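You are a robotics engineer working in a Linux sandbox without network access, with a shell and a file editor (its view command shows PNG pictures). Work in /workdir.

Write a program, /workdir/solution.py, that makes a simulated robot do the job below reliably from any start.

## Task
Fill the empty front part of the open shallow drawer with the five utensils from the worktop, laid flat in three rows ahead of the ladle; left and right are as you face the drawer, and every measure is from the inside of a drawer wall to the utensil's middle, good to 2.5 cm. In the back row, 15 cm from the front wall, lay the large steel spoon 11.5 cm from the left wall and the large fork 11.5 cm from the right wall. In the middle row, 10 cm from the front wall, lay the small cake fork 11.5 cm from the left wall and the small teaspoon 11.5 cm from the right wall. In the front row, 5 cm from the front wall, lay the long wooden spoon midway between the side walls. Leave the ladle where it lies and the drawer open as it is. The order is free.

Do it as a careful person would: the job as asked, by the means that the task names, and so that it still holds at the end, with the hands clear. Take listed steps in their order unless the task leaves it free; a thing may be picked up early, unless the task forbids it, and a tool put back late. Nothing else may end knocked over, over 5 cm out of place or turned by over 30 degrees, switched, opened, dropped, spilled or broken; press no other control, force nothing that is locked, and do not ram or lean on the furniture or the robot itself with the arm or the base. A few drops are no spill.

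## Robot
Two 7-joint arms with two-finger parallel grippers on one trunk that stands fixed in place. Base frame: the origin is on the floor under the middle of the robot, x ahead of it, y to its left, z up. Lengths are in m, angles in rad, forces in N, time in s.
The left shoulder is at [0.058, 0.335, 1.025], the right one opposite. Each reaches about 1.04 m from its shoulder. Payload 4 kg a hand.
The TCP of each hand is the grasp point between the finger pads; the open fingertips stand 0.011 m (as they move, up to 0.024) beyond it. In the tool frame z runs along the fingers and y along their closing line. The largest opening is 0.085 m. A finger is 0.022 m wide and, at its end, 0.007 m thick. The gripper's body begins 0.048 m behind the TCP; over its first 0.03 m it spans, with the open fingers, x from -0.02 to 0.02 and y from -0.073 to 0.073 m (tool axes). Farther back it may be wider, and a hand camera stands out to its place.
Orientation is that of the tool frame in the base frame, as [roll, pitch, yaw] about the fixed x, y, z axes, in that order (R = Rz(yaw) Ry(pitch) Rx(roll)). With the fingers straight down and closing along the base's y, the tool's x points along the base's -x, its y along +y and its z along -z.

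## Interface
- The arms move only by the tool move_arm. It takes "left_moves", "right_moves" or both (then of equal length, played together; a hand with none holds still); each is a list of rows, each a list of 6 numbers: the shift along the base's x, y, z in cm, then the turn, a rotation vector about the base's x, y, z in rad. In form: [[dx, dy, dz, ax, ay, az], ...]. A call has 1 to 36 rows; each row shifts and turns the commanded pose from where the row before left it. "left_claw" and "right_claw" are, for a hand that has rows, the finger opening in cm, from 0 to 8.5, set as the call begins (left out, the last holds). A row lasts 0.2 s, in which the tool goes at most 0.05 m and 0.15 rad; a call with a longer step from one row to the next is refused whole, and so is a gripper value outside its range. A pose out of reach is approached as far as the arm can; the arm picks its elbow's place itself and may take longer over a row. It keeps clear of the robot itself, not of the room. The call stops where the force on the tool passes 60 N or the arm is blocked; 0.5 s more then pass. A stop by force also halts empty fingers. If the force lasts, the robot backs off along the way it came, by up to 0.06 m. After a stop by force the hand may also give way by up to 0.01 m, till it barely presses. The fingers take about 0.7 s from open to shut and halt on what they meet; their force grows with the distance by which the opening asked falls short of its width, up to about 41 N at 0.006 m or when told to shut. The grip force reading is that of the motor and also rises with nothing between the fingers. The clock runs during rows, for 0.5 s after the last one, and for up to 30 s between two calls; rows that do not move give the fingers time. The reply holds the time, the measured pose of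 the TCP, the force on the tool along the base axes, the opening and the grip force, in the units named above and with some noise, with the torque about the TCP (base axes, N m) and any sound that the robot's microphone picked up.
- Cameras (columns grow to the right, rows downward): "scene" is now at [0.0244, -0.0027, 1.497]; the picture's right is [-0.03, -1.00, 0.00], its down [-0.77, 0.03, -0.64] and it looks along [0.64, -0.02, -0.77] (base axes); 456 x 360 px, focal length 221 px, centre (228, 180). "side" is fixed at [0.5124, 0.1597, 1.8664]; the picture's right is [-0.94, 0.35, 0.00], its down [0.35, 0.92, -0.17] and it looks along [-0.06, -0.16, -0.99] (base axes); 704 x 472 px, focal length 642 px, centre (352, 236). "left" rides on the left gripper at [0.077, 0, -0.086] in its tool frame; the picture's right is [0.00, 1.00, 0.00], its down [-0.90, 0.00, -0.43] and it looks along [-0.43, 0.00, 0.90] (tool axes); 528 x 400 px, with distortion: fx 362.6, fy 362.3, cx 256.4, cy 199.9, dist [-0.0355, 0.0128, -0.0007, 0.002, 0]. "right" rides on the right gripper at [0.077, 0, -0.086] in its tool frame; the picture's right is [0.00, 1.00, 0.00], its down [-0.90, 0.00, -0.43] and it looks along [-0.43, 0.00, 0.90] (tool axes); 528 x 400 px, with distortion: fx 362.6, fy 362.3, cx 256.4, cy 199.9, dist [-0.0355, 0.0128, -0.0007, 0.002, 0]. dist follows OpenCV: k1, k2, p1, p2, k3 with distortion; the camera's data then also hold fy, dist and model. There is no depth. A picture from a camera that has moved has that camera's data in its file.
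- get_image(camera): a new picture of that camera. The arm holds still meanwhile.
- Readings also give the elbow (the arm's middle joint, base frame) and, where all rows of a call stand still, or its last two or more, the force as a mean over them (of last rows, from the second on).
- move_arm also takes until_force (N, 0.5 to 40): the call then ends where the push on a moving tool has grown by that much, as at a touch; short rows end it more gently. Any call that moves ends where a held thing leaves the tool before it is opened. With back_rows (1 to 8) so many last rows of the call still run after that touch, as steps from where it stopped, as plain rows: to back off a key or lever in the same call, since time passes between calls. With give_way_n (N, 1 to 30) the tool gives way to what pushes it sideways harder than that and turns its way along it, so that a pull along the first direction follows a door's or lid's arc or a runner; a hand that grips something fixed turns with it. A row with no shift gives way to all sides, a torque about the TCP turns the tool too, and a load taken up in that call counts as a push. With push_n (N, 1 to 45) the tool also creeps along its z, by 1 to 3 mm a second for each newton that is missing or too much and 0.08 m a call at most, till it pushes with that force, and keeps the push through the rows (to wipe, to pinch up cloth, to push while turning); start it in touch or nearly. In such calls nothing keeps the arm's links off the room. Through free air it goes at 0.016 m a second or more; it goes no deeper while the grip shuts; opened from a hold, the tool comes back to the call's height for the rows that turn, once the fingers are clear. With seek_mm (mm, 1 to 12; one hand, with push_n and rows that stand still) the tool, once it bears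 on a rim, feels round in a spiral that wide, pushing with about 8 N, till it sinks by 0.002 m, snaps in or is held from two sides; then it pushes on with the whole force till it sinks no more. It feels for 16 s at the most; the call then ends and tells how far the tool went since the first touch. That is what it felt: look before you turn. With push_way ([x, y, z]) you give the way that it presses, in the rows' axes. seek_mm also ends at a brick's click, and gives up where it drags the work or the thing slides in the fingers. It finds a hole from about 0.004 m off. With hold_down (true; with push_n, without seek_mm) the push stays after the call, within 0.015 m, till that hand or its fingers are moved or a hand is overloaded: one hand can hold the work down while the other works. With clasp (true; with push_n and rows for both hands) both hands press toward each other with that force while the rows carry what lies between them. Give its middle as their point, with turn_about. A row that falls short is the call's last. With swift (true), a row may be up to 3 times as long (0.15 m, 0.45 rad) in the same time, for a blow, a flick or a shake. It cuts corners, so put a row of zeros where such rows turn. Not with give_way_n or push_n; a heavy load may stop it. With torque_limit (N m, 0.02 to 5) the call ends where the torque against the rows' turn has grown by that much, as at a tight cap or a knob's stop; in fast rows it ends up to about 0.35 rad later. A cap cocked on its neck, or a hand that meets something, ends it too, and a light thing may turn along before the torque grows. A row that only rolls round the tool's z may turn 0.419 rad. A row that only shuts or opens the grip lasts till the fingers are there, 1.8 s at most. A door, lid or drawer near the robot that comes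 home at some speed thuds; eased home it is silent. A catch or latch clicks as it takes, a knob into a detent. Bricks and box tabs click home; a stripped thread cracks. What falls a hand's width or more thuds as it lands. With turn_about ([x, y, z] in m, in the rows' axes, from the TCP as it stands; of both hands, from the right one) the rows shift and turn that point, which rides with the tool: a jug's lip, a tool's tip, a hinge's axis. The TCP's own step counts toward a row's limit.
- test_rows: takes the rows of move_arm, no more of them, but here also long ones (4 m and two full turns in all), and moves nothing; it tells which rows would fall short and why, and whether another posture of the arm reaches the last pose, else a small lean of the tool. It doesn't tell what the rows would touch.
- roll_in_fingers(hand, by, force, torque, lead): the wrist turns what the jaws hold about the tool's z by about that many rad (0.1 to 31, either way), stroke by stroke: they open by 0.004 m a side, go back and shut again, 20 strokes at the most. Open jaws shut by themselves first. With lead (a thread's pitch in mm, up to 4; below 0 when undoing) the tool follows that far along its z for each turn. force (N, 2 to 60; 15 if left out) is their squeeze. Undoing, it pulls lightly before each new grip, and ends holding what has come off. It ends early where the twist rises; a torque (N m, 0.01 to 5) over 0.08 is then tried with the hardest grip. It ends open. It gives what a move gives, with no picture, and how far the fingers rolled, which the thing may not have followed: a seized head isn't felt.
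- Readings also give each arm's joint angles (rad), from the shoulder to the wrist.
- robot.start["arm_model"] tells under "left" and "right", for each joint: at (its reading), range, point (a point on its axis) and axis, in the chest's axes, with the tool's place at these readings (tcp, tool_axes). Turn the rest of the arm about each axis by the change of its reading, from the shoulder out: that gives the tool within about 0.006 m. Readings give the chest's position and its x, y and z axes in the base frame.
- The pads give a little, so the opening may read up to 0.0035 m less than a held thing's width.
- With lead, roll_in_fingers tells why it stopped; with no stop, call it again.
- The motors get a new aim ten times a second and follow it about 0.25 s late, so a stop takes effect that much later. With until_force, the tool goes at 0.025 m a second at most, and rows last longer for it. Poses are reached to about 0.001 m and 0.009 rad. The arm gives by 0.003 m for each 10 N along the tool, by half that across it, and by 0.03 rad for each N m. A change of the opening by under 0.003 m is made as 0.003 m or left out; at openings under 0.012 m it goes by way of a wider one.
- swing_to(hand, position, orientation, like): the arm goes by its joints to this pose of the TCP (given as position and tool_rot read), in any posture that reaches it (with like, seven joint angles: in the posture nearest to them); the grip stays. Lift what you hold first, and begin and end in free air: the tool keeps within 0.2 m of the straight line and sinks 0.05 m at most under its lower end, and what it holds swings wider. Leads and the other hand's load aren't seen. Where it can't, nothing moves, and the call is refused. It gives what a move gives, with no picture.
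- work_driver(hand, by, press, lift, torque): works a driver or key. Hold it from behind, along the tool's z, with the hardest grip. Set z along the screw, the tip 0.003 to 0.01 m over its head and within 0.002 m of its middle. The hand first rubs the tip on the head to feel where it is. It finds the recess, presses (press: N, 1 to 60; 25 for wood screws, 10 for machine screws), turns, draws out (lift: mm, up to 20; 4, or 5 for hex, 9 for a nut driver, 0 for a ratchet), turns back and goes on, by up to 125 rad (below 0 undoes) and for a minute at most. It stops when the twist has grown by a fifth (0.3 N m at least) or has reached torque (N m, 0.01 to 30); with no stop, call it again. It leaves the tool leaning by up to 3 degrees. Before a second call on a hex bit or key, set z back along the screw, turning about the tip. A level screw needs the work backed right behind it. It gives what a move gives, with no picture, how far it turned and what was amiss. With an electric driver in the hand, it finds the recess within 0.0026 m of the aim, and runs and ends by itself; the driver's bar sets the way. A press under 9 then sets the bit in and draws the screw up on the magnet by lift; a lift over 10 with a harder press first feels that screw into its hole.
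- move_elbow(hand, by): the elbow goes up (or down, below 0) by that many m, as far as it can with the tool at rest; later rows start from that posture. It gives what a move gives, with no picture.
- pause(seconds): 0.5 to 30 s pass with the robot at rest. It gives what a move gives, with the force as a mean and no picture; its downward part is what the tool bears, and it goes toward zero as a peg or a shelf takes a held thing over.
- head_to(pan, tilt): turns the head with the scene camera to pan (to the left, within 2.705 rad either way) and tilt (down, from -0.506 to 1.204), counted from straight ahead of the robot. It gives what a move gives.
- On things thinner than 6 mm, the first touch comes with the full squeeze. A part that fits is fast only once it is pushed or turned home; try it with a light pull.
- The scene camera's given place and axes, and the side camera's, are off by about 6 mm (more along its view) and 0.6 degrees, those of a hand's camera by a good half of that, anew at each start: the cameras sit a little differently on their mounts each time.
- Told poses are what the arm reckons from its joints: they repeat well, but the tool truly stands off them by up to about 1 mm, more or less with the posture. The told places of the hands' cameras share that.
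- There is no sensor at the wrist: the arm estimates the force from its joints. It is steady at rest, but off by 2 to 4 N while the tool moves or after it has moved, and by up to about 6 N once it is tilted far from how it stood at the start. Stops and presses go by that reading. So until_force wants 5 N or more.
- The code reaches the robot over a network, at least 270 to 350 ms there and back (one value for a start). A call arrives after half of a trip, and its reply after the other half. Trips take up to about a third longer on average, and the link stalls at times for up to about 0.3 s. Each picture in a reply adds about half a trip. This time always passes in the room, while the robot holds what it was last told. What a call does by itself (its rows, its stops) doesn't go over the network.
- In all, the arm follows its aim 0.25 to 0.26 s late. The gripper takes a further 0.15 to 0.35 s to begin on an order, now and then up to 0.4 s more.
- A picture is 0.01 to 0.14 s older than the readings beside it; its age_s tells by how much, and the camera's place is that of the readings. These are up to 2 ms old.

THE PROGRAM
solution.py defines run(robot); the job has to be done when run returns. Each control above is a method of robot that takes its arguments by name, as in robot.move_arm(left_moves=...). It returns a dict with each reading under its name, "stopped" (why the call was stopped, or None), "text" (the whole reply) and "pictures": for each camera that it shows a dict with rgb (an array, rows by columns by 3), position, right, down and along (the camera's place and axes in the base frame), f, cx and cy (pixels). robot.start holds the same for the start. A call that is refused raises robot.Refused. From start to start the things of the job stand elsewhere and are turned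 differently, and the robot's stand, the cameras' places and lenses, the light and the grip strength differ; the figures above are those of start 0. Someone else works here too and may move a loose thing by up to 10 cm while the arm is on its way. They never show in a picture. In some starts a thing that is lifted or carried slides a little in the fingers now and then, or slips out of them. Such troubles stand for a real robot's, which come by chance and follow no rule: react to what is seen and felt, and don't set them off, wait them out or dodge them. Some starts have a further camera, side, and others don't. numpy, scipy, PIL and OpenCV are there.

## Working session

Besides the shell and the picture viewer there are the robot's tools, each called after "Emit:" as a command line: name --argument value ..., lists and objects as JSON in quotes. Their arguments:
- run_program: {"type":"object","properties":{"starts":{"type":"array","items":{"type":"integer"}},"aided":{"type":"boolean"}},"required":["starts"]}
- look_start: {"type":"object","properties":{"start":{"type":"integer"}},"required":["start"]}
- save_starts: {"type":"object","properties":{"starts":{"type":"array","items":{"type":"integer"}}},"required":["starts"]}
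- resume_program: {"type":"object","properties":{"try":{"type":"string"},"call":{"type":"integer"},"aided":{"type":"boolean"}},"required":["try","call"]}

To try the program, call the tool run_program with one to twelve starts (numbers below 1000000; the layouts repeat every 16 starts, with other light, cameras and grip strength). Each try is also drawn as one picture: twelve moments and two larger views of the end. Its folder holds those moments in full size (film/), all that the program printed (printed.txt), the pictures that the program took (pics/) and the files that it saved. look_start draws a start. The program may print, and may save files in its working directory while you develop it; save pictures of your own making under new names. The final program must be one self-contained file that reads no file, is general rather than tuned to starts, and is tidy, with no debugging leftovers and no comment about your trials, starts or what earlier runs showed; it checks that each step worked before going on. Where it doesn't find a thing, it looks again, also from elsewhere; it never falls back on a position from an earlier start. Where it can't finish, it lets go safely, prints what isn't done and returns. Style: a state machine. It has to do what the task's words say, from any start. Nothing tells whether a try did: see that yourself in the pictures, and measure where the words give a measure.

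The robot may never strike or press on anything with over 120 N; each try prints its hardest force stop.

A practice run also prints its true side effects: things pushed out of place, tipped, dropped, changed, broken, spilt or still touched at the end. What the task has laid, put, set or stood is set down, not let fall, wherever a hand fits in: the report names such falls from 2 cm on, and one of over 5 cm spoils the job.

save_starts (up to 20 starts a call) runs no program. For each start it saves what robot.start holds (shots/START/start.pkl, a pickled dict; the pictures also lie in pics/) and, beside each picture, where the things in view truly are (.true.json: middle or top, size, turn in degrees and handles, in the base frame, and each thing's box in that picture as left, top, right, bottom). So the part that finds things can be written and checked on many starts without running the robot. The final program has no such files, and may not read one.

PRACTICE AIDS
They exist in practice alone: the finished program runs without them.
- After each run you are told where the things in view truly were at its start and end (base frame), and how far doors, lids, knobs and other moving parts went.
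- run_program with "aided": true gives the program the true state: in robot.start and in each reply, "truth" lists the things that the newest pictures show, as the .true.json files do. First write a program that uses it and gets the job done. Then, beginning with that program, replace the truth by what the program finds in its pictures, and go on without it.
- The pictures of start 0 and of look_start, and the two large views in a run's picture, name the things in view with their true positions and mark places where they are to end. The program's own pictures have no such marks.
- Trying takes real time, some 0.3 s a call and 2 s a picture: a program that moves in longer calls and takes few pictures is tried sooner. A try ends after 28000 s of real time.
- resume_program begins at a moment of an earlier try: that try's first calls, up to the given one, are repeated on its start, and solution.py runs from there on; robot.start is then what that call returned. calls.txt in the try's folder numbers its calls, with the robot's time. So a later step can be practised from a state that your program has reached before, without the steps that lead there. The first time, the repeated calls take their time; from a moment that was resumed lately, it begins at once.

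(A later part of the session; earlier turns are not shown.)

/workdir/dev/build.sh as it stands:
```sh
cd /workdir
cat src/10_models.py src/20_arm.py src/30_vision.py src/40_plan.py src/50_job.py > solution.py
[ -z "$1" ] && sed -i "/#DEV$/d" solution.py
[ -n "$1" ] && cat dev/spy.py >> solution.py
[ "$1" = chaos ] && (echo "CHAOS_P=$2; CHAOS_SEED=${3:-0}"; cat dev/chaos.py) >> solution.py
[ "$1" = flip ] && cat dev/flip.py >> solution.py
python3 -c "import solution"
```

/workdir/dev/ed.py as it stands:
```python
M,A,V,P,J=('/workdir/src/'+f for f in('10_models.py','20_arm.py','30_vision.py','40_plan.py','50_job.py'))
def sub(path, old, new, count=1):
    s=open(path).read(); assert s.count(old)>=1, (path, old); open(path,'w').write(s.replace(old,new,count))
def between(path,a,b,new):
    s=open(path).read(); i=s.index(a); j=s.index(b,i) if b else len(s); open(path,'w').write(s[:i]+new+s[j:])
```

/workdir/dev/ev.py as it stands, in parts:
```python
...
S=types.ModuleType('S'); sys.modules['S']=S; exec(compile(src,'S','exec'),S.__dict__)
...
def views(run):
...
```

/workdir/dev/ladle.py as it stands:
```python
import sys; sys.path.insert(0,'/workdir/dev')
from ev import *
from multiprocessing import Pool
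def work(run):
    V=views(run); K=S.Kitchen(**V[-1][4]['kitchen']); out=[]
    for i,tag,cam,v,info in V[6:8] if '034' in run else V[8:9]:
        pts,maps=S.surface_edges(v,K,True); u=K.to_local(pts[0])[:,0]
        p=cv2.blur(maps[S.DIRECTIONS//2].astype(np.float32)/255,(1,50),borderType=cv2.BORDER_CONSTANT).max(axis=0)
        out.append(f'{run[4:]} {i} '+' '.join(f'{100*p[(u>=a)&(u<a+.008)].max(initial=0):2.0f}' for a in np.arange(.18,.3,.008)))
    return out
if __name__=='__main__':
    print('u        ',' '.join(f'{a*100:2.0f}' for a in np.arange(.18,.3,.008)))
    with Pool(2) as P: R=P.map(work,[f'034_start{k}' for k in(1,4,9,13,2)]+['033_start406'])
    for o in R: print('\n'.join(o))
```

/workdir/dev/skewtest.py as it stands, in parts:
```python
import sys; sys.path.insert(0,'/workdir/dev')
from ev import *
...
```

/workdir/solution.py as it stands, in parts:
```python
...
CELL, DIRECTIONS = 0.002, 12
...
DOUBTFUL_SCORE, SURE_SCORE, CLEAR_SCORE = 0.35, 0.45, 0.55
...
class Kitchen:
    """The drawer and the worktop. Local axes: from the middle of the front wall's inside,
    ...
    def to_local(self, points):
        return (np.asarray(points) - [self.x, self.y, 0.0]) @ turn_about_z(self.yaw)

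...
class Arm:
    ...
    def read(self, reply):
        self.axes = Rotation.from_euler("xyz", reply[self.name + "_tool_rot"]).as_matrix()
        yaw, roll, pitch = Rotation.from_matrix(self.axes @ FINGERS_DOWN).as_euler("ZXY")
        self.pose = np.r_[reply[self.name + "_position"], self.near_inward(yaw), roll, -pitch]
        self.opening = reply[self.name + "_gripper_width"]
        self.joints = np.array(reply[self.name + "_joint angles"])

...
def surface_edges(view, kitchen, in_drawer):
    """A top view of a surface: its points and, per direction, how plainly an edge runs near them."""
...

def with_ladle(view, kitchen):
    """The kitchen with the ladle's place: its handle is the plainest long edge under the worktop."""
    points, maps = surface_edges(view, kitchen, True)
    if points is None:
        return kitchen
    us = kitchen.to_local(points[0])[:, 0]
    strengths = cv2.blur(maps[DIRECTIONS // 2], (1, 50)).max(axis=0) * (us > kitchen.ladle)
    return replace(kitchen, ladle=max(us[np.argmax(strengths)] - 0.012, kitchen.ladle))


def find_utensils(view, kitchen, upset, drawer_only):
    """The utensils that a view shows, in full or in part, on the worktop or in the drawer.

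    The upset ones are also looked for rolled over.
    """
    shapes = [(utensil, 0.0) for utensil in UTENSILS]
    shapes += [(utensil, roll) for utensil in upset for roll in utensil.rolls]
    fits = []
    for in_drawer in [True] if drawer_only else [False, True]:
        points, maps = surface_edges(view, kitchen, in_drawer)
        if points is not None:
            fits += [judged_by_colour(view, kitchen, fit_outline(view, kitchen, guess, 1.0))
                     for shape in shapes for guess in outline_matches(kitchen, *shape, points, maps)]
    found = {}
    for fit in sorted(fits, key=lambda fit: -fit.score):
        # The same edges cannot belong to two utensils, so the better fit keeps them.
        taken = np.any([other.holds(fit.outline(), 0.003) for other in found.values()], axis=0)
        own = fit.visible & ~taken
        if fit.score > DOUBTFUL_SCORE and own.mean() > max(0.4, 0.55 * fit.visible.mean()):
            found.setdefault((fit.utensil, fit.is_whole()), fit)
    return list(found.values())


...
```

Emit:
run_program --starts '[403,406,408,409,410,411]' --aided true

```text
start 403: the program ran to its end; ended at 293 s after 141 calls; force stops 0; side effects: none; picture: runs/038_start403/film.png
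truly, at the start (base frame, m): spoon middle [0.549, 0.155, 0.905], turned -90.0 degrees; pan unit drawer top [0.493, 0.001, 0.764], turned -90.0 degrees; fork middle [0.625, 0.145, 0.905], turned -90.0 degrees; cake fork middle [0.532, -0.115, 0.905], turned -90.0 degrees; teaspoon middle [0.643, -0.091, 0.905], turned -90.0 degrees; wooden spoon middle [0.715, 0.015, 0.908], turned -90.0 degrees; dishwasher power button middle [0.494, -0.303, 0.818], slid to -0.0 (shut 0.0, open 0.004); dishwasher dial middle [0.485, -0.402, 0.818], turned to 0.0 degrees (shut 0.0, open 120.0); utensil drawer middle [0.45, 0.001, 0.784], slid to 0.26 (shut 0.0, open 0.384)
truly, at the end (base frame, m): spoon middle [0.406, 0.115, 0.769], turned -90.0 degrees; pan unit drawer top [0.493, 0.001, 0.764], turned -90.0 degrees; fork middle [0.406, -0.109, 0.769], turned -91.0 degrees; cake fork middle [0.358, 0.111, 0.769], turned -91.0 degrees; teaspoon middle [0.355, -0.112, 0.769], turned -90.0 degrees; wooden spoon middle [0.305, 0.004, 0.772], turned -90.0 degrees; cooker oven dial middle [0.122, 0.582, 0.842], turned to -0.0 degrees (shut 0.0, open 260.0); dishwasher dial middle [0.485, -0.402, 0.818], turned to 0.0 degrees (shut 0.0, open 120.0)
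truly, parts that move: dishwasher power button slides from 0 (shut) to 4 (open) mm: -0 at the start, -0 to -0 on the way, -0 at the end; dishwasher dial turns from 0 (shut) to 120 (open) degrees: 0 at the start, 0 to 0 on the way, 0 at the end; utensil drawer slides from 0 (shut) to 384 (open) mm: 260 at the start, 259.9 to 260 on the way, 259.9 at the end; cooker oven dial turns from 0 (shut) to 260 (open) degrees: -0 at the start, -0 to -0 on the way, -0 at the end; foil drawer slides from 0 (shut) to 384 (open) mm: 0 at the start, 0 to 0 on the way, 0 at the end
All five utensils are laid.

start 406: the program ran to its end; ended at 290 s after 139 calls; force stops 0; side effects: none; picture: runs/038_start406/film.png
truly, at the start (base frame, m): spoon middle [0.498, 0.2, 0.905], turned -90.0 degrees; pan unit drawer top [0.443, -0.048, 0.764], turned -90.0 degrees; fork middle [0.56, 0.134, 0.905], turned -90.0 degrees; cake fork middle [0.48, -0.122, 0.905], turned -90.0 degrees; teaspoon middle [0.579, -0.113, 0.905], turned -90.0 degrees; wooden spoon middle [0.63, 0.002, 0.908], turned -90.0 degrees; dishwasher power button middle [0.444, -0.353, 0.818], slid to -0.0 (shut 0.0, open 0.004); utensil drawer middle [0.4, -0.048, 0.784], slid to 0.26 (shut 0.0, open 0.384); dishwasher dial middle [0.435, -0.452, 0.818], turned to 0.0 degrees (shut 0.0, open 120.0)
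truly, at the end (base frame, m): spoon middle [0.354, 0.066, 0.769], turned -92.0 degrees; pan unit drawer top [0.443, -0.048, 0.764], turned -90.0 degrees; fork middle [0.354, -0.156, 0.769], turned -89.0 degrees; cake fork middle [0.302, 0.061, 0.769], turned -90.0 degrees; teaspoon middle [0.306, -0.163, 0.769], turned -90.0 degrees; wooden spoon middle [0.255, -0.047, 0.772], turned -89.0 degrees; dishwasher dial middle [0.435, -0.452, 0.818], turned to 0.0 degrees (shut 0.0, open 120.0); cooker front right knob middle [-0.043, 0.532, 0.842], turned to 180.0 degrees (shut 180.0, open 0.0)
truly, parts that move: dishwasher power button slides from 0 (shut) to 4 (open) mm: -0 at the start, -0 to -0 on the way, -0 at the end; utensil drawer slides from 0 (shut) to 384 (open) mm: 260 at the start, 260 to 260 on the way, 260 at the end; dishwasher dial turns from 0 (shut) to 120 (open) degrees: 0 at the start, 0 to 0 on the way, 0 at the end; cooker front right knob turns from 180 (shut) to 0 (open) degrees: 180 at the start, 180 to 180 on the way, 180 at the end; foil drawer slides from 0 (shut) to 384 (open) mm: 0 at the start, 0 to 0 on the way, 0 at the end
All five utensils are laid.

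start 408: the program ran to its end; ended at 280 s after 135 calls; force stops 0; side effects: none; picture: runs/038_start408/film.png
truly, at the start (base frame, m): spoon middle [0.569, 0.092, 0.905], turned -90.0 degrees; pan unit drawer top [0.493, -0.049, 0.764], turned -90.0 degrees; fork middle [0.612, 0.155, 0.905], turned -90.0 degrees; cake fork middle [0.581, -0.145, 0.905], turned -90.0 degrees; teaspoon middle [0.63, -0.171, 0.905], turned -90.0 degrees; wooden spoon middle [0.683, -0.056, 0.908], turned -90.0 degrees; utensil drawer middle [0.45, -0.049, 0.784], slid to 0.26 (shut 0.0, open 0.384); ladle middle [0.493, -0.013, 0.801], turned -90.0 degrees; dishwasher power button middle [0.494, -0.353, 0.818], slid to -0.0 (shut 0.0, open 0.004)
truly, at the end (base frame, m): spoon middle [0.407, 0.062, 0.769], turned -91.0 degrees; pan unit drawer top [0.493, -0.049, 0.764], turned -90.0 degrees; fork middle [0.407, -0.162, 0.769], turned -90.0 degrees; cake fork middle [0.358, 0.061, 0.769], turned -90.0 degrees; teaspoon middle [0.358, -0.161, 0.769], turned -90.0 degrees; wooden spoon middle [0.307, -0.048, 0.772], turned -90.0 degrees; dishwasher dial middle [0.485, -0.452, 0.818], turned to 0.0 degrees (shut 0.0, open 120.0); cooker front right knob middle [0.007, 0.532, 0.842], turned to 180.0 degrees (shut 180.0, open 0.0)
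truly, parts that move: utensil drawer slides from 0 (shut) to 384 (open) mm: 260 at the start, 260 to 260 on the way, 260 at the end; dishwasher power button slides from 0 (shut) to 4 (open) mm: -0 at the start, -0 to -0 on the way, -0 at the end; cooker front right knob turns from 180 (shut) to 0 (open) degrees: 180 at the start, 180 to 180 on the way, 180 at the end; dishwasher dial turns from 0 (shut) to 120 (open) degrees: 0 at the start, 0 to 0 on the way, 0 at the end; cooker oven dial turns from 0 (shut) to 260 (open) degrees: 0 at the start, 0 to 0 on the way, 0 at the end; foil drawer slides from 0 (shut) to 384 (open) mm: 0 at the start, 0 to 0 on the way, 0 at the end
All five utensils are laid.

start 409: the program ran to its end; ended at 613 s after 266 calls; force stops 0; side effects: none; picture: runs/038_start409/film.png
truly, at the start (base frame, m): spoon middle [0.513, 0.224, 0.905], turned -90.0 degrees; pan unit drawer top [0.443, 0.001, 0.764], turned -90.0 degrees; fork middle [0.561, 0.261, 0.905], turned -90.0 degrees; cake fork middle [0.508, -0.095, 0.905], turned -90.0 degrees; teaspoon middle [0.581, -0.049, 0.905], turned -90.0 degrees; wooden spoon middle [0.648, -0.019, 0.908], turned -90.0 degrees; ladle middle [0.443, 0.06, 0.801], turned -90.0 degrees; utensil drawer middle [0.4, 0.001, 0.784], slid to 0.26 (shut 0.0, open 0.384); dishwasher dial middle [0.435, -0.402, 0.818], turned to 0.0 degrees (shut 0.0, open 120.0); kitchen roll middle [0.85, -0.03, 1.026], turned -90.0 degrees; kitchen roll stand middle [0.85, -0.03, 1.072], turned -90.0 degrees
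truly, at the end (base frame, m): spoon middle [0.356, 0.114, 0.769], turned -91.0 degrees; pan unit drawer top [0.443, 0.001, 0.764], turned -90.0 degrees; fork middle [0.355, -0.109, 0.769], turned -90.0 degrees; cake fork middle [0.307, 0.11, 0.769], turned -90.0 degrees; teaspoon middle [0.303, -0.115, 0.769], turned -91.0 degrees; wooden spoon middle [0.258, 0.0, 0.772], turned -90.0 degrees; dishwasher dial middle [0.435, -0.402, 0.818], turned to 0.0 degrees (shut 0.0, open 120.0); cooker oven dial middle [0.072, 0.582, 0.842], turned to -0.0 degrees (shut 0.0, open 260.0); cooker front right knob middle [-0.043, 0.582, 0.842], turned to 180.0 degrees (shut 180.0, open 0.0)
truly, parts that move: utensil drawer slides from 0 (shut) to 384 (open) mm: 260 at the start, 259.9 to 260 on the way, 259.9 at the end; dishwasher dial turns from 0 (shut) to 120 (open) degrees: 0 at the start, 0 to 0 on the way, 0 at the end; cooker oven dial turns from 0 (shut) to 260 (open) degrees: -0 at the start, -0 to -0 on the way, -0 at the end; cooker front right knob turns from 180 (shut) to 0 (open) degrees: 180 at the start, 180 to 180 on the way, 180 at the end; foil drawer slides from 0 (shut) to 384 (open) mm: 0 at the start, 0 to 0 on the way, 0 at the end; dishwasher power button slides from 0 (shut) to 4 (open) mm: -0 at the start, -0 to -0 on the way, -0 at the end; kettle lid turns from 0 (shut) to 82 (open) degrees: -0 at the start, -0 to -0 on the way, -0 at the end
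CARRY: the utensil slipped out of the fingers
All five utensils are laid.

start 410: the program ran to its end; ended at 307 s after 150 calls; force stops 0; side effects: none; picture: runs/038_start410/film.png
truly, at the start (base frame, m): spoon middle [0.587, 0.12, 0.905], turned -90.0 degrees; pan unit drawer top [0.543, 0.001, 0.764], turned -90.0 degrees; fork middle [0.673, 0.094, 0.905], turned -90.0 degrees; cake fork middle [0.602, -0.164, 0.905], turned -90.0 degrees; teaspoon middle [0.671, -0.176, 0.905], turned -90.0 degrees; wooden spoon middle [0.748, -0.053, 0.908], turned -90.0 degrees; utensil drawer middle [0.5, 0.001, 0.784], slid to 0.26 (shut 0.0, open 0.384); dishwasher power button middle [0.544, -0.303, 0.818], slid to -0.0 (shut 0.0, open 0.004)
truly, at the end (base frame, m): spoon middle [0.459, 0.111, 0.769], turned -91.0 degrees; pan unit drawer top [0.543, 0.001, 0.764], turned -90.0 degrees; fork middle [0.457, -0.113, 0.769], turned -91.0 degrees; cake fork middle [0.41, 0.112, 0.769], turned -91.0 degrees; teaspoon middle [0.408, -0.111, 0.769], turned -91.0 degrees; wooden spoon middle [0.359, 0.004, 0.772], turned -91.0 degrees; cooker oven dial middle [0.172, 0.582, 0.842], turned to -0.0 degrees (shut 0.0, open 260.0); cooker front right knob middle [0.057, 0.582, 0.842], turned to 180.0 degrees (shut 180.0, open 0.0); dishwasher dial middle [0.535, -0.402, 0.818], turned to 0.0 degrees (shut 0.0, open 120.0)
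truly, parts that move: utensil drawer slides from 0 (shut) to 384 (open) mm: 260 at the start, 260 to 260 on the way, 260 at the end; dishwasher power button slides from 0 (shut) to 4 (open) mm: -0 at the start, -0 to -0 on the way, -0 at the end; cooker oven dial turns from 0 (shut) to 260 (open) degrees: -0 at the start, -0 to -0 on the way, -0 at the end; cooker front right knob turns from 180 (shut) to 0 (open) degrees: 180 at the start, 180 to 180 on the way, 180 at the end; dishwasher dial turns from 0 (shut) to 120 (open) degrees: 0 at the start, 0 to 0 on the way, 0 at the end; foil drawer slides from 0 (shut) to 384 (open) mm: 0 at the start, 0 to 0 on the way, 0 at the end
The fork is not where it was seen.
All five utensils are laid.

start 411: the program ran to its end; ended at 563 s after 258 calls; force stops 0; side effects: none; picture: runs/038_start411/film.png
truly, at the start (base frame, m): spoon middle [0.533, 0.105, 0.905], turned -90.0 degrees; pan unit drawer top [0.493, 0.002, 0.764], turned -90.0 degrees; fork middle [0.634, 0.12, 0.905], turned -90.0 degrees; cake fork middle [0.55, -0.12, 0.905], turned -90.0 degrees; teaspoon middle [0.63, -0.12, 0.905], turned -90.0 degrees; wooden spoon middle [0.684, -0.072, 0.908], turned -90.0 degrees; utensil drawer middle [0.45, 0.002, 0.784], slid to 0.26 (shut 0.0, open 0.384); ladle middle [0.493, 0.037, 0.801], turned -90.0 degrees; dishwasher power button middle [0.494, -0.303, 0.818], slid to -0.0 (shut 0.0, open 0.004)
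truly, at the end (base frame, m): spoon middle [0.407, 0.114, 0.769], turned -92.0 degrees; pan unit drawer top [0.493, 0.002, 0.764], turned -90.0 degrees; fork middle [0.407, -0.109, 0.769], turned -91.0 degrees; cake fork middle [0.354, 0.112, 0.769], turned -91.0 degrees; teaspoon middle [0.352, -0.111, 0.769], turned -90.0 degrees; wooden spoon middle [0.305, 0.002, 0.772], turned -90.0 degrees; cooker oven dial middle [0.122, 0.582, 0.842], turned to -0.0 degrees (shut 0.0, open 260.0); dishwasher dial middle [0.485, -0.402, 0.818], turned to 0.0 degrees (shut 0.0, open 120.0); cooker front right knob middle [0.007, 0.582, 0.842], turned to 180.0 degrees (shut 180.0, open 0.0)
truly, parts that move: utensil drawer slides from 0 (shut) to 384 (open) mm: 260 at the start, 259.7 to 260 on the way, 259.7 at the end; dishwasher power button slides from 0 (shut) to 4 (open) mm: -0 at the start, -0 to -0 on the way, -0 at the end; cooker oven dial turns from 0 (shut) to 260 (open) degrees: -0 at the start, -0 to -0 on the way, -0 at the end; dishwasher dial turns from 0 (shut) to 120 (open) degrees: 0 at the start, 0 to 0 on the way, 0 at the end; foil drawer slides from 0 (shut) to 384 (open) mm: 0 at the start, 0 to 0 on the way, 0 at the end; cooker front right knob turns from 180 (shut) to 0 (open) degrees: 180 at the start, 180 to 180 on the way, 180 at the end
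SET_DOWN: the utensil slipped out of the fingers
RECOVER: stopped in row 3 (right hand): the held thing left the tool; the commanded pose is now the measured one
CARRY: the utensil slipped out of the fingers
All five utensils are laid.
```

```bash
cd /workdir; grep -h "survey" runs/038_*/notes.txt | awk '{printf "%s ", $NF}'; echo; python3 dev/summ.py 038 | cut -c1-420; sh dev/build.sh && awk 'length>105{print FILENAME": "FNR": "length}' solution.py; grep -c "DEV\|HEIGHTS\|pickle\|truth\|imwrite\|SPY" solution.py; python3 - <<'E'
import ast,re
src=open('/workdir/solution.py').read(); names=set()
for n in ast.walk(ast.parse(src)):
    if isinstance(n,ast.Name) and isinstance(n.ctx,ast.Store): names.add(n.id)
    if isinstance(n,ast.arg): names.add(n.arg)
print([n for n in names if len(re.findall(r'\b'+n+r'\b',src))<2])
E
cp solution.py /tmp/solution_v039.py
```

```text
0.22] 0.221] 0.231] 0.222] 0.278] 0.23] 
038_start403 ok spoo ok fork ok cake ok teas ok wood ok wood
038_start406 ok spoo ok fork ok cake ok teas ok wood ok wood
038_start408 ok spoo ok fork ok cake ok teas ok wood ok wood
038_start409 ok spoo ok fork ok cake slip R teas(291,-17,-105) S teas? FEEL spoo 2.8 t0 FEEL fork 7.2 t0 FEEL cake 6.8 t0 ok teas FEEL teas 2.8 t0 ok wood ok wood
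038_start410 ok spoo nearNone SLIDE ok fork ok cake ok teas ok wood ok wood
038_start411 ok spoo ok fork slip slip R cake(294,-119,-90) R cake? S cake(98,112,-91) FEEL cake 7. t0 FEEL spoo 2.9 t0 FEEL fork 7.2 t0 ok teas ok wood slip R wood? S wood(275,-64,-90) t13 FEEL spoo 2.8 t0 FEEL fork 7.2 t0 FEEL cake 6.9 t0 FEEL teas 2.8 t0 ok wood
0
[]
```

```bash
cd /workdir && sed -i "s/V\[6:8\] if '034' in run else V\[8:9\]/V[5:6]/; s/\[f'034_start{k}' for k in(1,4,9,13,2)\]+\['033_start406'\]/[f'038_start{k}' for k in(403,406,408,409,410,411)]/" dev/ladle.py && python3 dev/ladle.py
```

```text
u         18 19 20 20 21 22 23 24 24 25 26 27 28 28 29
start403 5 27 19 21 18 19 22 20 16 20 22 20 18 20 19  0
start406 5 16  8  8  8 11 10 16 11  7  8 12 12 13 12 15
start408 5 11  9 14 24 29 63 81 82 68 54 39 20 23 27  0
start409 5 17 19 37 41 27 72 89 84 73 50 37 25 26 26 17
start410 5 25 20 22 28 25 23 30 28 22 25 30 29 28 31  0
start411 5 21 20 30 28 29 73 78 82 60 52 25 24 20 22  0
```

```bash
cd /workdir && python3 - <<'E'
import sys; sys.path.insert(0,'dev')
from ed import *
between(V,"def with_ladle(","def find_utensils",'''def with_ladle(view, kitchen):
    """The kitchen with the ladle's place: that of the first long edge under the worktop, if any."""
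    points, maps = surface_edges(view, kitchen, True)
    if points is None:
        return kitchen
    us = kitchen.to_local(points[0])[:, 0]
    strengths = cv2.blur(maps[DIRECTIONS // 2], (1, 50)).max(axis=0) / 255
    handle = us[(us > kitchen.ladle) & (strengths > SURE_SCORE)].min(initial=us[-1])
    return replace(kitchen, ladle=max(handle - 0.008, kitchen.ladle))


''')
E
cat > dev/ladle2.py <<'E'
import sys; sys.path.insert(0,'/workdir/dev')
from ev import *
from dataclasses import replace
for run in [f'038_start{k}' for k in(403,406,408,409,410,411)]+[f'034_start{k}' for k in(1,4,9,13,2)]:
    V=views(run); K=replace(S.Kitchen(**V[-1][4]['kitchen']),ladle=0.22)
    print(run[9:],round(S.with_ladle(V[5 if '038' in run else 7][3],K).ladle,3),end='; ')
E
python3 dev/ladle2.py; sh dev/build.sh && awk 'length>105{print FILENAME": "FNR": "length}' solution.py; cp solution.py /tmp/solution_v039.py; cp -r src /tmp/src_v039
```

```text
403 0.284; 406 0.287; 408 0.22; 409 0.22; 410 0.284; 411 0.22; 1 0.221; 4 0.22; 9 0.22; 13 0.22; 2 0.277; 
```

Emit:
run_program --starts '[508,509,510,511,512,513,514,515,516,517,518,519]' --aided false

```text
start 508: the program ran to its end; ended at 275 s after 136 calls; force stops 0; side effects: none; picture: runs/039_start508/film.png
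truly, at the start (base frame, m): spoon middle [0.514, 0.23, 0.905], turned -90.0 degrees; pan unit drawer top [0.443, 0.001, 0.764], turned -90.0 degrees; fork middle [0.584, 0.198, 0.905], turned -90.0 degrees; cake fork middle [0.5, -0.12, 0.905], turned -90.0 degrees; teaspoon middle [0.596, -0.169, 0.905], turned -90.0 degrees; wooden spoon middle [0.674, -0.02, 0.908], turned -90.0 degrees; dishwasher power button middle [0.444, -0.303, 0.818], slid to -0.0 (shut 0.0, open 0.004); dishwasher dial middle [0.435, -0.402, 0.818], turned to 0.0 degrees (shut 0.0, open 120.0); utensil drawer middle [0.4, 0.001, 0.784], slid to 0.26 (shut 0.0, open 0.384)
truly, at the end (base frame, m): spoon middle [0.355, 0.114, 0.769], turned -91.0 degrees; pan unit drawer top [0.443, 0.001, 0.764], turned -90.0 degrees; fork middle [0.355, -0.11, 0.769], turned -90.0 degrees; cake fork middle [0.305, 0.112, 0.769], turned -90.0 degrees; teaspoon middle [0.306, -0.11, 0.769], turned -90.0 degrees; wooden spoon middle [0.255, 0.005, 0.772], turned -90.0 degrees; dishwasher dial middle [0.435, -0.402, 0.818], turned to 0.0 degrees (shut 0.0, open 120.0)
truly, parts that move: dishwasher power button slides from 0 (shut) to 4 (open) mm: -0 at the start, -0 to -0 on the way, -0 at the end; dishwasher dial turns from 0 (shut) to 120 (open) degrees: 0 at the start, 0 to 0 on the way, 0 at the end; utensil drawer slides from 0 (shut) to 384 (open) mm: 260 at the start, 260 to 260 on the way, 260 at the end; cooker front right knob turns from 180 (shut) to 0 (open) degrees: 180 at the start, 180 to 180 on the way, 180 at the end; foil drawer slides from 0 (shut) to 384 (open) mm: 0 at the start, 0 to 0 on the way, 0 at the end
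All five utensils are laid.

start 509: the program ran to its end; ended at 509 s after 245 calls; force stops 0; side effects: none; picture: runs/039_start509/film.png
truly, at the start (base frame, m): spoon middle [0.567, 0.178, 0.905], turned -90.0 degrees; pan unit drawer top [0.493, 0.051, 0.764], turned -90.0 degrees; fork middle [0.649, 0.233, 0.905], turned -90.0 degrees; cake fork middle [0.578, -0.157, 0.905], turned -90.0 degrees; teaspoon middle [0.635, -0.106, 0.905], turned -90.0 degrees; wooden spoon middle [0.726, -0.034, 0.908], turned -90.0 degrees; dishwasher power button middle [0.494, -0.253, 0.818], slid to -0.0 (shut 0.0, open 0.004); utensil drawer middle [0.45, 0.051, 0.784], slid to 0.26 (shut 0.0, open 0.384); ladle middle [0.493, 0.111, 0.801], turned -90.0 degrees; dishwasher dial middle [0.485, -0.352, 0.818], turned to 0.0 degrees (shut 0.0, open 120.0)
truly, at the end (base frame, m): spoon middle [0.406, 0.164, 0.769], turned -91.0 degrees; pan unit drawer top [0.493, 0.051, 0.764], turned -90.0 degrees; fork middle [0.407, -0.06, 0.769], turned -91.0 degrees; cake fork middle [0.356, 0.165, 0.769], turned -90.0 degrees; teaspoon middle [0.359, -0.061, 0.769], turned -94.0 degrees; wooden spoon middle [0.307, 0.055, 0.772], turned -90.0 degrees; cooker oven dial middle [0.122, 0.632, 0.842], turned to -0.0 degrees (shut 0.0, open 260.0); dishwasher dial middle [0.485, -0.352, 0.818], turned to 0.0 degrees (shut 0.0, open 120.0)
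truly, parts that move: dishwasher power button slides from 0 (shut) to 4 (open) mm: -0 at the start, -0 to -0 on the way, -0 at the end; utensil drawer slides from 0 (shut) to 384 (open) mm: 260 at the start, 259.9 to 260.5 on the way, 260.5 at the end; dishwasher dial turns from 0 (shut) to 120 (open) degrees: 0 at the start, 0 to 0 on the way, 0 at the end; cooker front right knob turns from 180 (shut) to 0 (open) degrees: 180 at the start, 180 to 180 on the way, 180 at the end; cooker oven dial turns from 0 (shut) to 260 (open) degrees: -0 at the start, -0 to -0 on the way, -0 at the end; foil drawer slides from 0 (shut) to 384 (open) mm: 0 at the start, 0 to 0 on the way, 0 at the end
GRIP: the utensil slipped out of the fingers
GRIP: the utensil slipped out of the fingers
The fork is not where it was seen.
All five utensils are laid.

start 510: the program ran to its end; ended at 287 s after 136 calls; force stops 0; side effects: none; picture: runs/039_start510/film.png
truly, at the start (base frame, m): spoon middle [0.486, 0.217, 0.905], turned -90.0 degrees; pan unit drawer top [0.443, -0.049, 0.764], turned -90.0 degrees; fork middle [0.561, 0.179, 0.905], turned -90.0 degrees; cake fork middle [0.474, -0.148, 0.905], turned -90.0 degrees; teaspoon middle [0.566, -0.195, 0.905], turned -90.0 degrees; wooden spoon middle [0.647, -0.09, 0.908], turned -90.0 degrees; dishwasher power button middle [0.444, -0.353, 0.818], slid to -0.0 (shut 0.0, open 0.004); dishwasher dial middle [0.435, -0.452, 0.818], turned to 0.0 degrees (shut 0.0, open 120.0); ladle middle [0.443, -0.01, 0.801], turned -90.0 degrees; utensil drawer middle [0.4, -0.049, 0.784], slid to 0.26 (shut 0.0, open 0.384)
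truly, at the end (base frame, m): spoon middle [0.357, 0.063, 0.769], turned -91.0 degrees; pan unit drawer top [0.443, -0.049, 0.764], turned -90.0 degrees; fork middle [0.357, -0.16, 0.769], turned -90.0 degrees; cake fork middle [0.307, 0.062, 0.769], turned -90.0 degrees; teaspoon middle [0.308, -0.161, 0.769], turned -90.0 degrees; wooden spoon middle [0.257, -0.047, 0.772], turned -90.0 degrees; dishwasher dial middle [0.435, -0.452, 0.818], turned to 0.0 degrees (shut 0.0, open 120.0); cooker oven dial middle [0.072, 0.532, 0.842], turned to -0.0 degrees (shut 0.0, open 260.0); dishwasher power button middle [0.444, -0.353, 0.818], slid to -0.0 (shut 0.0, open 0.004); cooker front right knob middle [-0.043, 0.532, 0.842], turned to 180.0 degrees (shut 180.0, open 0.0)
truly, parts that move: dishwasher power button slides from 0 (shut) to 4 (open) mm: -0 at the start, -0 to -0 on the way, -0 at the end; dishwasher dial turns from 0 (shut) to 120 (open) degrees: 0 at the start, 0 to 0 on the way, 0 at the end; utensil drawer slides from 0 (shut) to 384 (open) mm: 260 at the start, 260 to 260 on the way, 260 at the end; cooker oven dial turns from 0 (shut) to 260 (open) degrees: -0 at the start, -0 to -0 on the way, -0 at the end; cooker front right knob turns from 180 (shut) to 0 (open) degrees: 180 at the start, 180 to 180 on the way, 180 at the end; foil drawer slides from 0 (shut) to 384 (open) mm: 0 at the start, 0 to 0 on the way, 0 at the end
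All five utensils are laid.

start 511: the program ran to its end; ended at 288 s after 141 calls; force stops 0; side effects: none; picture: runs/039_start511/film.png
truly, at the start (base frame, m): spoon middle [0.583, 0.194, 0.905], turned -90.0 degrees; pan unit drawer top [0.543, 0.051, 0.764], turned -90.0 degrees; fork middle [0.666, 0.254, 0.905], turned -90.0 degrees; cake fork middle [0.6, -0.07, 0.905], turned -90.0 degrees; teaspoon middle [0.664, -0.117, 0.905], turned -90.0 degrees; wooden spoon middle [0.733, -0.028, 0.908], turned -90.0 degrees; dishwasher power button middle [0.544, -0.253, 0.818], slid to -0.0 (shut 0.0, open 0.004); ladle middle [0.543, -0.028, 0.801], turned -90.0 degrees
truly, at the end (base frame, m): spoon middle [0.46, 0.164, 0.769], turned -91.0 degrees; pan unit drawer top [0.543, 0.051, 0.764], turned -90.0 degrees; fork middle [0.459, -0.059, 0.769], turned -90.0 degrees; cake fork middle [0.41, 0.159, 0.769], turned -90.0 degrees; teaspoon middle [0.408, -0.063, 0.769], turned -89.0 degrees; wooden spoon middle [0.359, 0.051, 0.772], turned -90.0 degrees; dishwasher dial middle [0.535, -0.352, 0.818], turned to 0.0 degrees (shut 0.0, open 120.0)
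truly, parts that move: dishwasher power button slides from 0 (shut) to 4 (open) mm: -0 at the start, -0 to -0 on the way, -0 at the end; cooker oven dial turns from 0 (shut) to 260 (open) degrees: 0 at the start, 0 to 0 on the way, 0 at the end; dishwasher dial turns from 0 (shut) to 120 (open) degrees: 0 at the start, 0 to 0 on the way, 0 at the end; utensil drawer slides from 0 (shut) to 384 (open) mm: 260 at the start, 260 to 260 on the way, 260 at the end; foil drawer slides from 0 (shut) to 384 (open) mm: 0 at the start, 0 to 0 on the way, 0 at the end
The spoon is not where it was seen.
All five utensils are laid.

start 512: the program ran to its end; ended at 526 s after 233 calls; force stops 0; side effects: none; picture: runs/039_start512/film.png
truly, at the start (base frame, m): spoon middle [0.549, 0.116, 0.905], turned -90.0 degrees; pan unit drawer top [0.493, 0.001, 0.764], turned -90.0 degrees; fork middle [0.643, 0.142, 0.905], turned -90.0 degrees; cake fork middle [0.559, -0.132, 0.905], turned -90.0 degrees; teaspoon middle [0.63, -0.121, 0.905], turned -90.0 degrees; wooden spoon middle [0.71, 0.0, 0.908], turned -90.0 degrees; utensil drawer middle [0.45, 0.001, 0.784], slid to 0.26 (shut 0.0, open 0.384); dishwasher power button middle [0.494, -0.303, 0.818], slid to -0.0 (shut 0.0, open 0.004); dishwasher dial middle [0.485, -0.402, 0.818], turned to 0.0 degrees (shut 0.0, open 120.0)
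truly, at the end (base frame, m): spoon middle [0.405, 0.114, 0.769], turned -90.0 degrees; pan unit drawer top [0.493, 0.001, 0.764], turned -90.0 degrees; fork middle [0.408, -0.11, 0.769], turned -89.0 degrees; cake fork middle [0.351, 0.112, 0.769], turned -89.0 degrees; teaspoon middle [0.361, -0.112, 0.769], turned -90.0 degrees; wooden spoon middle [0.309, 0.002, 0.772], turned -90.0 degrees; cooker oven dial middle [0.122, 0.582, 0.842], turned to -0.0 degrees (shut 0.0, open 260.0); dishwasher dial middle [0.485, -0.402, 0.818], turned to 0.0 degrees (shut 0.0, open 120.0); cooker front right knob middle [0.007, 0.582, 0.842], turned to 180.0 degrees (shut 180.0, open 0.0)
truly, parts that move: utensil drawer slides from 0 (shut) to 384 (open) mm: 260 at the start, 259.9 to 260 on the way, 259.9 at the end; dishwasher power button slides from 0 (shut) to 4 (open) mm: -0 at the start, -0 to -0 on the way, -0 at the end; dishwasher dial turns from 0 (shut) to 120 (open) degrees: 0 at the start, 0 to 0 on the way, 0 at the end; cooker oven dial turns from 0 (shut) to 260 (open) degrees: -0 at the start, -0 to -0 on the way, -0 at the end; foil drawer slides from 0 (shut) to 384 (open) mm: 0 at the start, 0 to 0 on the way, 0 at the end; cooker front right knob turns from 180 (shut) to 0 (open) degrees: 180 at the start, 180 to 180 on the way, 180 at the end
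SET_DOWN: the utensil slipped out of the fingers
RECOVER: stopped in row 3 (right hand): the held thing left the tool; the commanded pose is now the measured one
SET_DOWN: the utensil slipped out of the fingers
SET_DOWN: the utensil slipped out of the fingers
All five utensils are laid.

start 513: the program ran to its end; ended at 300 s after 146 calls; force stops 0; side effects: none; picture: runs/039_start513/film.png
truly, at the start (base frame, m): spoon middle [0.616, 0.179, 0.905], turned -90.0 degrees; pan unit drawer top [0.543, -0.049, 0.764], turned -90.0 degrees; fork middle [0.685, 0.15, 0.905], turned -90.0 degrees; cake fork middle [0.6, -0.17, 0.905], turned -90.0 degrees; teaspoon middle [0.7, -0.11, 0.905], turned -90.0 degrees; wooden spoon middle [0.756, -0.08, 0.908], turned -90.0 degrees; ladle middle [0.543, -0.114, 0.801], turned -90.0 degrees; utensil drawer middle [0.5, -0.049, 0.784], slid to 0.26 (shut 0.0, open 0.384); dishwasher power button middle [0.544, -0.353, 0.818], slid to -0.0 (shut 0.0, open 0.004); dishwasher dial middle [0.535, -0.452, 0.818], turned to 0.0 degrees (shut 0.0, open 120.0)
truly, at the end (base frame, m): spoon middle [0.456, 0.064, 0.769], turned -90.0 degrees; pan unit drawer top [0.543, -0.049, 0.764], turned -90.0 degrees; fork middle [0.456, -0.161, 0.769], turned -90.0 degrees; cake fork middle [0.408, 0.059, 0.769], turned -90.0 degrees; teaspoon middle [0.408, -0.164, 0.769], turned -90.0 degrees; wooden spoon middle [0.357, -0.05, 0.772], turned -90.0 degrees; cooker oven dial middle [0.172, 0.532, 0.842], turned to -0.0 degrees (shut 0.0, open 260.0); dishwasher dial middle [0.535, -0.452, 0.818], turned to 0.0 degrees (shut 0.0, open 120.0)
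truly, parts that move: utensil drawer slides from 0 (shut) to 384 (open) mm: 260 at the start, 260 to 260 on the way, 260 at the end; dishwasher power button slides from 0 (shut) to 4 (open) mm: -0 at the start, -0 to -0 on the way, -0 at the end; dishwasher dial turns from 0 (shut) to 120 (open) degrees: 0 at the start, 0 to 0 on the way, 0 at the end; cooker oven dial turns from 0 (shut) to 260 (open) degrees: -0 at the start, -0 to -0 on the way, -0 at the end; cooker front right knob turns from 180 (shut) to 0 (open) degrees: 180 at the start, 180 to 180 on the way, 180 at the end; foil drawer slides from 0 (shut) to 384 (open) mm: 0 at the start, 0 to 0 on the way, 0 at the end
All five utensils are laid.

start 514: the program ran to its end; ended at 295 s after 143 calls; force stops 0; side effects: none; picture: runs/039_start514/film.png
truly, at the start (base frame, m): spoon middle [0.555, 0.256, 0.905], turned -90.0 degrees; pan unit drawer top [0.493, 0.001, 0.764], turned -90.0 degrees; fork middle [0.653, 0.213, 0.905], turned -90.0 degrees; cake fork middle [0.559, -0.037, 0.905], turned -90.0 degrees; teaspoon middle [0.648, -0.063, 0.905], turned -90.0 degrees; wooden spoon middle [0.716, 0.066, 0.908], turned -90.0 degrees; utensil drawer middle [0.45, 0.001, 0.784], slid to 0.26 (shut 0.0, open 0.384); dishwasher power button middle [0.494, -0.303, 0.818], slid to -0.0 (shut 0.0, open 0.004)
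truly, at the end (base frame, m): spoon middle [0.407, 0.114, 0.769], turned -90.0 degrees; pan unit drawer top [0.493, 0.001, 0.764], turned -90.0 degrees; fork middle [0.408, -0.109, 0.769], turned -90.0 degrees; cake fork middle [0.357, 0.111, 0.769], turned -90.0 degrees; teaspoon middle [0.356, -0.112, 0.769], turned -90.0 degrees; wooden spoon middle [0.308, 0.001, 0.772], turned -90.0 degrees; cooker oven dial middle [0.122, 0.582, 0.842], turned to -0.0 degrees (shut 0.0, open 260.0); dishwasher dial middle [0.485, -0.402, 0.818], turned to 0.0 degrees (shut 0.0, open 120.0)
truly, parts that move: utensil drawer slides from 0 (shut) to 384 (open) mm: 260 at the start, 260 to 260 on the way, 260 at the end; dishwasher power button slides from 0 (shut) to 4 (open) mm: -0 at the start, -0 to -0 on the way, -0 at the end; cooker oven dial turns from 0 (shut) to 260 (open) degrees: -0 at the start, -0 to -0 on the way, -0 at the end; dishwasher dial turns from 0 (shut) to 120 (open) degrees: 0 at the start, 0 to 0 on the way, 0 at the end; foil drawer slides from 0 (shut) to 384 (open) mm: 0 at the start, 0 to 0 on the way, 0 at the end
The spoon is not where it was seen.
All five utensils are laid.

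start 515: the program ran to its end; ended at 645 s after 292 calls; force stops 0; side effects: none; picture: runs/039_start515/film.png
truly, at the start (base frame, m): spoon middle [0.549, 0.155, 0.905], turned -90.0 degrees; pan unit drawer top [0.493, 0.001, 0.764], turned -90.0 degrees; fork middle [0.625, 0.145, 0.905], turned -90.0 degrees; cake fork middle [0.532, -0.115, 0.905], turned -90.0 degrees; teaspoon middle [0.643, -0.091, 0.905], turned -90.0 degrees; wooden spoon middle [0.715, 0.015, 0.908], turned -90.0 degrees; dishwasher power button middle [0.494, -0.303, 0.818], slid to -0.0 (shut 0.0, open 0.004); dishwasher dial middle [0.485, -0.402, 0.818], turned to 0.0 degrees (shut 0.0, open 120.0); utensil drawer middle [0.45, 0.001, 0.784], slid to 0.26 (shut 0.0, open 0.384)
truly, at the end (base frame, m): spoon middle [0.411, 0.112, 0.769], turned -91.0 degrees; pan unit drawer top [0.496, 0.001, 0.764], turned -90.0 degrees; fork middle [0.405, -0.11, 0.769], turned -90.0 degrees; cake fork middle [0.354, 0.113, 0.769], turned -91.0 degrees; teaspoon middle [0.351, -0.111, 0.769], turned -92.0 degrees; wooden spoon middle [0.31, 0.001, 0.772], turned -91.0 degrees; cooker oven dial middle [0.122, 0.582, 0.842], turned to -0.0 degrees (shut 0.0, open 260.0); dishwasher dial middle [0.485, -0.402, 0.818], turned to 0.0 degrees (shut 0.0, open 120.0); dishwasher power button middle [0.494, -0.303, 0.818], slid to -0.0 (shut 0.0, open 0.004); cooker front right knob middle [0.007, 0.582, 0.842], turned to 180.0 degrees (shut 180.0, open 0.0)
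truly, parts that move: dishwasher power button slides from 0 (shut) to 4 (open) mm: -0 at the start, -0 to -0 on the way, -0 at the end; dishwasher dial turns from 0 (shut) to 120 (open) degrees: 0 at the start, 0 to 0 on the way, 0 at the end; utensil drawer slides from 0 (shut) to 384 (open) mm: 260 at the start, 257.3 to 260 on the way, 257.3 at the end; cooker oven dial turns from 0 (shut) to 260 (open) degrees: -0 at the start, -0 to -0 on the way, -0 at the end; cooker front right knob turns from 180 (shut) to 0 (open) degrees: 180 at the start, 180 to 180 on the way, 180 at the end; foil drawer slides from 0 (shut) to 384 (open) mm: 0 at the start, 0 to 0 on the way, 0 at the end
The fork is not where it was seen.
SET_DOWN: the utensil slipped out of the fingers
CARRY: the utensil slipped out of the fingers
The cake fork lies face down.
CARRY: the utensil slipped out of the fingers
All five utensils are laid.

start 516: the program ran to its end; ended at 310 s after 143 calls; force stops 0; side effects: none; picture: runs/039_start516/film.png
truly, at the start (base frame, m): spoon middle [0.598, 0.138, 0.905], turned -90.0 degrees; pan unit drawer top [0.543, 0.001, 0.764], turned -90.0 degrees; fork middle [0.687, 0.205, 0.905], turned -90.0 degrees; cake fork middle [0.592, -0.069, 0.905], turned -90.0 degrees; teaspoon middle [0.694, -0.075, 0.905], turned -90.0 degrees; wooden spoon middle [0.749, 0.066, 0.908], turned -90.0 degrees; dishwasher power button middle [0.544, -0.303, 0.818], slid to -0.0 (shut 0.0, open 0.004); ladle middle [0.543, -0.092, 0.801], turned -90.0 degrees; dishwasher dial middle [0.535, -0.402, 0.818], turned to 0.0 degrees (shut 0.0, open 120.0); utensil drawer middle [0.5, 0.001, 0.784], slid to 0.26 (shut 0.0, open 0.384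)
truly, at the end (base frame, m): spoon middle [0.46, 0.113, 0.769], turned -91.0 degrees; pan unit drawer top [0.543, 0.001, 0.764], turned -90.0 degrees; fork middle [0.457, -0.111, 0.769], turned -91.0 degrees; cake fork middle [0.409, 0.111, 0.769], turned -91.0 degrees; teaspoon middle [0.407, -0.11, 0.769], turned -90.0 degrees; wooden spoon middle [0.359, 0.001, 0.772], turned -90.0 degrees; cooker oven dial middle [0.172, 0.582, 0.842], turned to -0.0 degrees (shut 0.0, open 260.0); dishwasher dial middle [0.535, -0.402, 0.818], turned to 0.0 degrees (shut 0.0, open 120.0)
truly, parts that move: dishwasher power button slides from 0 (shut) to 4 (open) mm: -0 at the start, -0 to -0 on the way, -0 at the end; dishwasher dial turns from 0 (shut) to 120 (open) degrees: 0 at the start, 0 to 0 on the way, 0 at the end; utensil drawer slides from 0 (shut) to 384 (open) mm: 260 at the start, 260 to 260 on the way, 260 at the end; cooker oven dial turns from 0 (shut) to 260 (open) degrees: -0 at the start, -0 to -0 on the way, -0 at the end; foil drawer slides from 0 (shut) to 384 (open) mm: 0 at the start, 0 to 0 on the way, 0 at the end
All five utensils are laid.

start 517: the program ran to its end; ended at 742 s after 327 calls; force stops 0; side effects: none; picture: runs/039_start517/film.png
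truly, at the start (base frame, m): spoon middle [0.553, 0.18, 0.905], turned -90.0 degrees; pan unit drawer top [0.493, -0.049, 0.764], turned -90.0 degrees; fork middle [0.624, 0.115, 0.905], turned -90.0 degrees; cake fork middle [0.55, -0.17, 0.905], turned -90.0 degrees; teaspoon middle [0.627, -0.22, 0.905], turned -90.0 degrees; wooden spoon middle [0.682, -0.031, 0.908], turned -90.0 degrees; dishwasher power button middle [0.494, -0.353, 0.818], slid to -0.0 (shut 0.0, open 0.004); dishwasher dial middle [0.485, -0.452, 0.818], turned to 0.0 degrees (shut 0.0, open 120.0); utensil drawer middle [0.45, -0.049, 0.784], slid to 0.26 (shut 0.0, open 0.384)
truly, at the end (base frame, m): spoon middle [0.411, 0.063, 0.769], turned -92.0 degrees; pan unit drawer top [0.493, -0.049, 0.764], turned -90.0 degrees; fork middle [0.409, -0.162, 0.769], turned -91.0 degrees; cake fork middle [0.358, 0.063, 0.769], turned -91.0 degrees; teaspoon middle [0.357, -0.163, 0.769], turned -90.0 degrees; wooden spoon middle [0.307, -0.05, 0.772], turned -90.0 degrees; cooker oven dial middle [0.122, 0.532, 0.842], turned to -0.0 degrees (shut 0.0, open 260.0); dishwasher dial middle [0.485, -0.452, 0.818], turned to 0.0 degrees (shut 0.0, open 120.0); cooker front right knob middle [0.007, 0.532, 0.842], turned to 180.0 degrees (shut 180.0, open 0.0)
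truly, parts that move: dishwasher power button slides from 0 (shut) to 4 (open) mm: -0 at the start, -0 to -0 on the way, -0 at the end; dishwasher dial turns from 0 (shut) to 120 (open) degrees: 0 at the start, 0 to 0 on the way, 0 at the end; utensil drawer slides from 0 (shut) to 384 (open) mm: 260 at the start, 259.7 to 260 on the way, 259.7 at the end; cooker oven dial turns from 0 (shut) to 260 (open) degrees: -0 at the start, -0 to -0 on the way, -0 at the end; cooker front right knob turns from 180 (shut) to 0 (open) degrees: 180 at the start, 180 to 180 on the way, 180 at the end; foil drawer slides from 0 (shut) to 384 (open) mm: 0 at the start, 0 to 0 on the way, 0 at the end
CARRY: the utensil slipped out of the fingers
SET_DOWN: the utensil slipped out of the fingers
RECOVER: stopped in row 2 (right hand): the held thing left the tool; the commanded pose is now the measured one
GRIP: the utensil slipped out of the fingers
RECOVER: stopped in row 1 (right hand): the held thing left the tool; the commanded pose is now the measured one
CARRY: the utensil slipped out of the fingers
All five utensils are laid.

start 518: the program ran to its end; ended at 381 s after 176 calls; force stops 0; side effects: none; picture: runs/039_start518/film.png
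truly, at the start (base frame, m): spoon middle [0.498, 0.2, 0.905], turned -90.0 degrees; pan unit drawer top [0.443, -0.049, 0.764], turned -90.0 degrees; fork middle [0.56, 0.134, 0.905], turned -90.0 degrees; cake fork middle [0.48, -0.122, 0.905], turned -90.0 degrees; teaspoon middle [0.579, -0.114, 0.905], turned -90.0 degrees; wooden spoon middle [0.63, 0.002, 0.908], turned -90.0 degrees; dishwasher power button middle [0.444, -0.353, 0.818], slid to -0.0 (shut 0.0, open 0.004); utensil drawer middle [0.4, -0.049, 0.784], slid to 0.26 (shut 0.0, open 0.384); dishwasher dial middle [0.435, -0.452, 0.818], turned to 0.0 degrees (shut 0.0, open 120.0)
truly, at the end (base frame, m): spoon middle [0.354, 0.061, 0.769], turned -90.0 degrees; pan unit drawer top [0.443, -0.049, 0.764], turned -90.0 degrees; fork middle [0.36, -0.162, 0.769], turned -89.0 degrees; cake fork middle [0.305, 0.06, 0.769], turned -90.0 degrees; teaspoon middle [0.307, -0.161, 0.769], turned -90.0 degrees; wooden spoon middle [0.256, -0.051, 0.772], turned -89.0 degrees; dishwasher dial middle [0.435, -0.452, 0.818], turned to 0.0 degrees (shut 0.0, open 120.0); cooker front right knob middle [-0.043, 0.532, 0.842], turned to 180.0 degrees (shut 180.0, open 0.0)
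truly, parts that move: dishwasher power button slides from 0 (shut) to 4 (open) mm: -0 at the start, -0 to -0 on the way, -0 at the end; utensil drawer slides from 0 (shut) to 384 (open) mm: 260 at the start, 259.9 to 260 on the way, 259.9 at the end; dishwasher dial turns from 0 (shut) to 120 (open) degrees: 0 at the start, 0 to 0 on the way, 0 at the end; cooker front right knob turns from 180 (shut) to 0 (open) degrees: 180 at the start, 180 to 180 on the way, 180 at the end; foil drawer slides from 0 (shut) to 384 (open) mm: 0 at the start, 0 to 0 on the way, 0 at the end
SET_DOWN: the utensil slipped out of the fingers
All five utensils are laid.

start 519: the program ran to its end; ended at 383 s after 182 calls; force stops 0; side effects: none; picture: runs/039_start519/film.png
truly, at the start (base frame, m): spoon middle [0.536, 0.278, 0.905], turned -90.0 degrees; pan unit drawer top [0.493, 0.052, 0.764], turned -90.0 degrees; fork middle [0.616, 0.28, 0.905], turned -90.0 degrees; cake fork middle [0.55, -0.07, 0.905], turned -90.0 degrees; teaspoon middle [0.622, -0.087, 0.905], turned -90.0 degrees; wooden spoon middle [0.715, 0.057, 0.908], turned -90.0 degrees; dishwasher power button middle [0.494, -0.253, 0.818], slid to -0.0 (shut 0.0, open 0.004); utensil drawer middle [0.45, 0.052, 0.784], slid to 0.26 (shut 0.0, open 0.384); dishwasher dial middle [0.485, -0.352, 0.818], turned to 0.0 degrees (shut 0.0, open 120.0)
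truly, at the end (base frame, m): spoon middle [0.407, 0.163, 0.769], turned -90.0 degrees; pan unit drawer top [0.493, 0.052, 0.764], turned -90.0 degrees; fork middle [0.408, -0.062, 0.769], turned -90.0 degrees; cake fork middle [0.363, 0.16, 0.769], turned -88.0 degrees; teaspoon middle [0.357, -0.063, 0.769], turned -91.0 degrees; wooden spoon middle [0.309, 0.051, 0.772], turned -90.0 degrees; cooker oven dial middle [0.122, 0.632, 0.842], turned to 0.0 degrees (shut 0.0, open 260.0); dishwasher dial middle [0.485, -0.352, 0.818], turned to 0.0 degrees (shut 0.0, open 120.0); cooker front right knob middle [0.007, 0.632, 0.842], turned to 180.0 degrees (shut 180.0, open 0.0)
truly, parts that move: dishwasher power button slides from 0 (shut) to 4 (open) mm: -0 at the start, -0 to -0 on the way, -0 at the end; utensil drawer slides from 0 (shut) to 384 (open) mm: 260 at the start, 259.9 to 260 on the way, 259.9 at the end; dishwasher dial turns from 0 (shut) to 120 (open) degrees: 0 at the start, 0 to 0 on the way, 0 at the end; cooker oven dial turns from 0 (shut) to 260 (open) degrees: 0 at the start, 0 to 0 on the way, 0 at the end; cooker front right knob turns from 180 (shut) to 0 (open) degrees: 180 at the start, 180 to 180 on the way, 180 at the end; foil drawer slides from 0 (shut) to 384 (open) mm: 0 at the start, 0 to 0 on the way, 0 at the end
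SET_DOWN: the utensil slipped out of the fingers
RECOVER: stopped in row 3 (right hand): the held thing left the tool; the commanded pose is now the measured one
All five utensils are laid.
```

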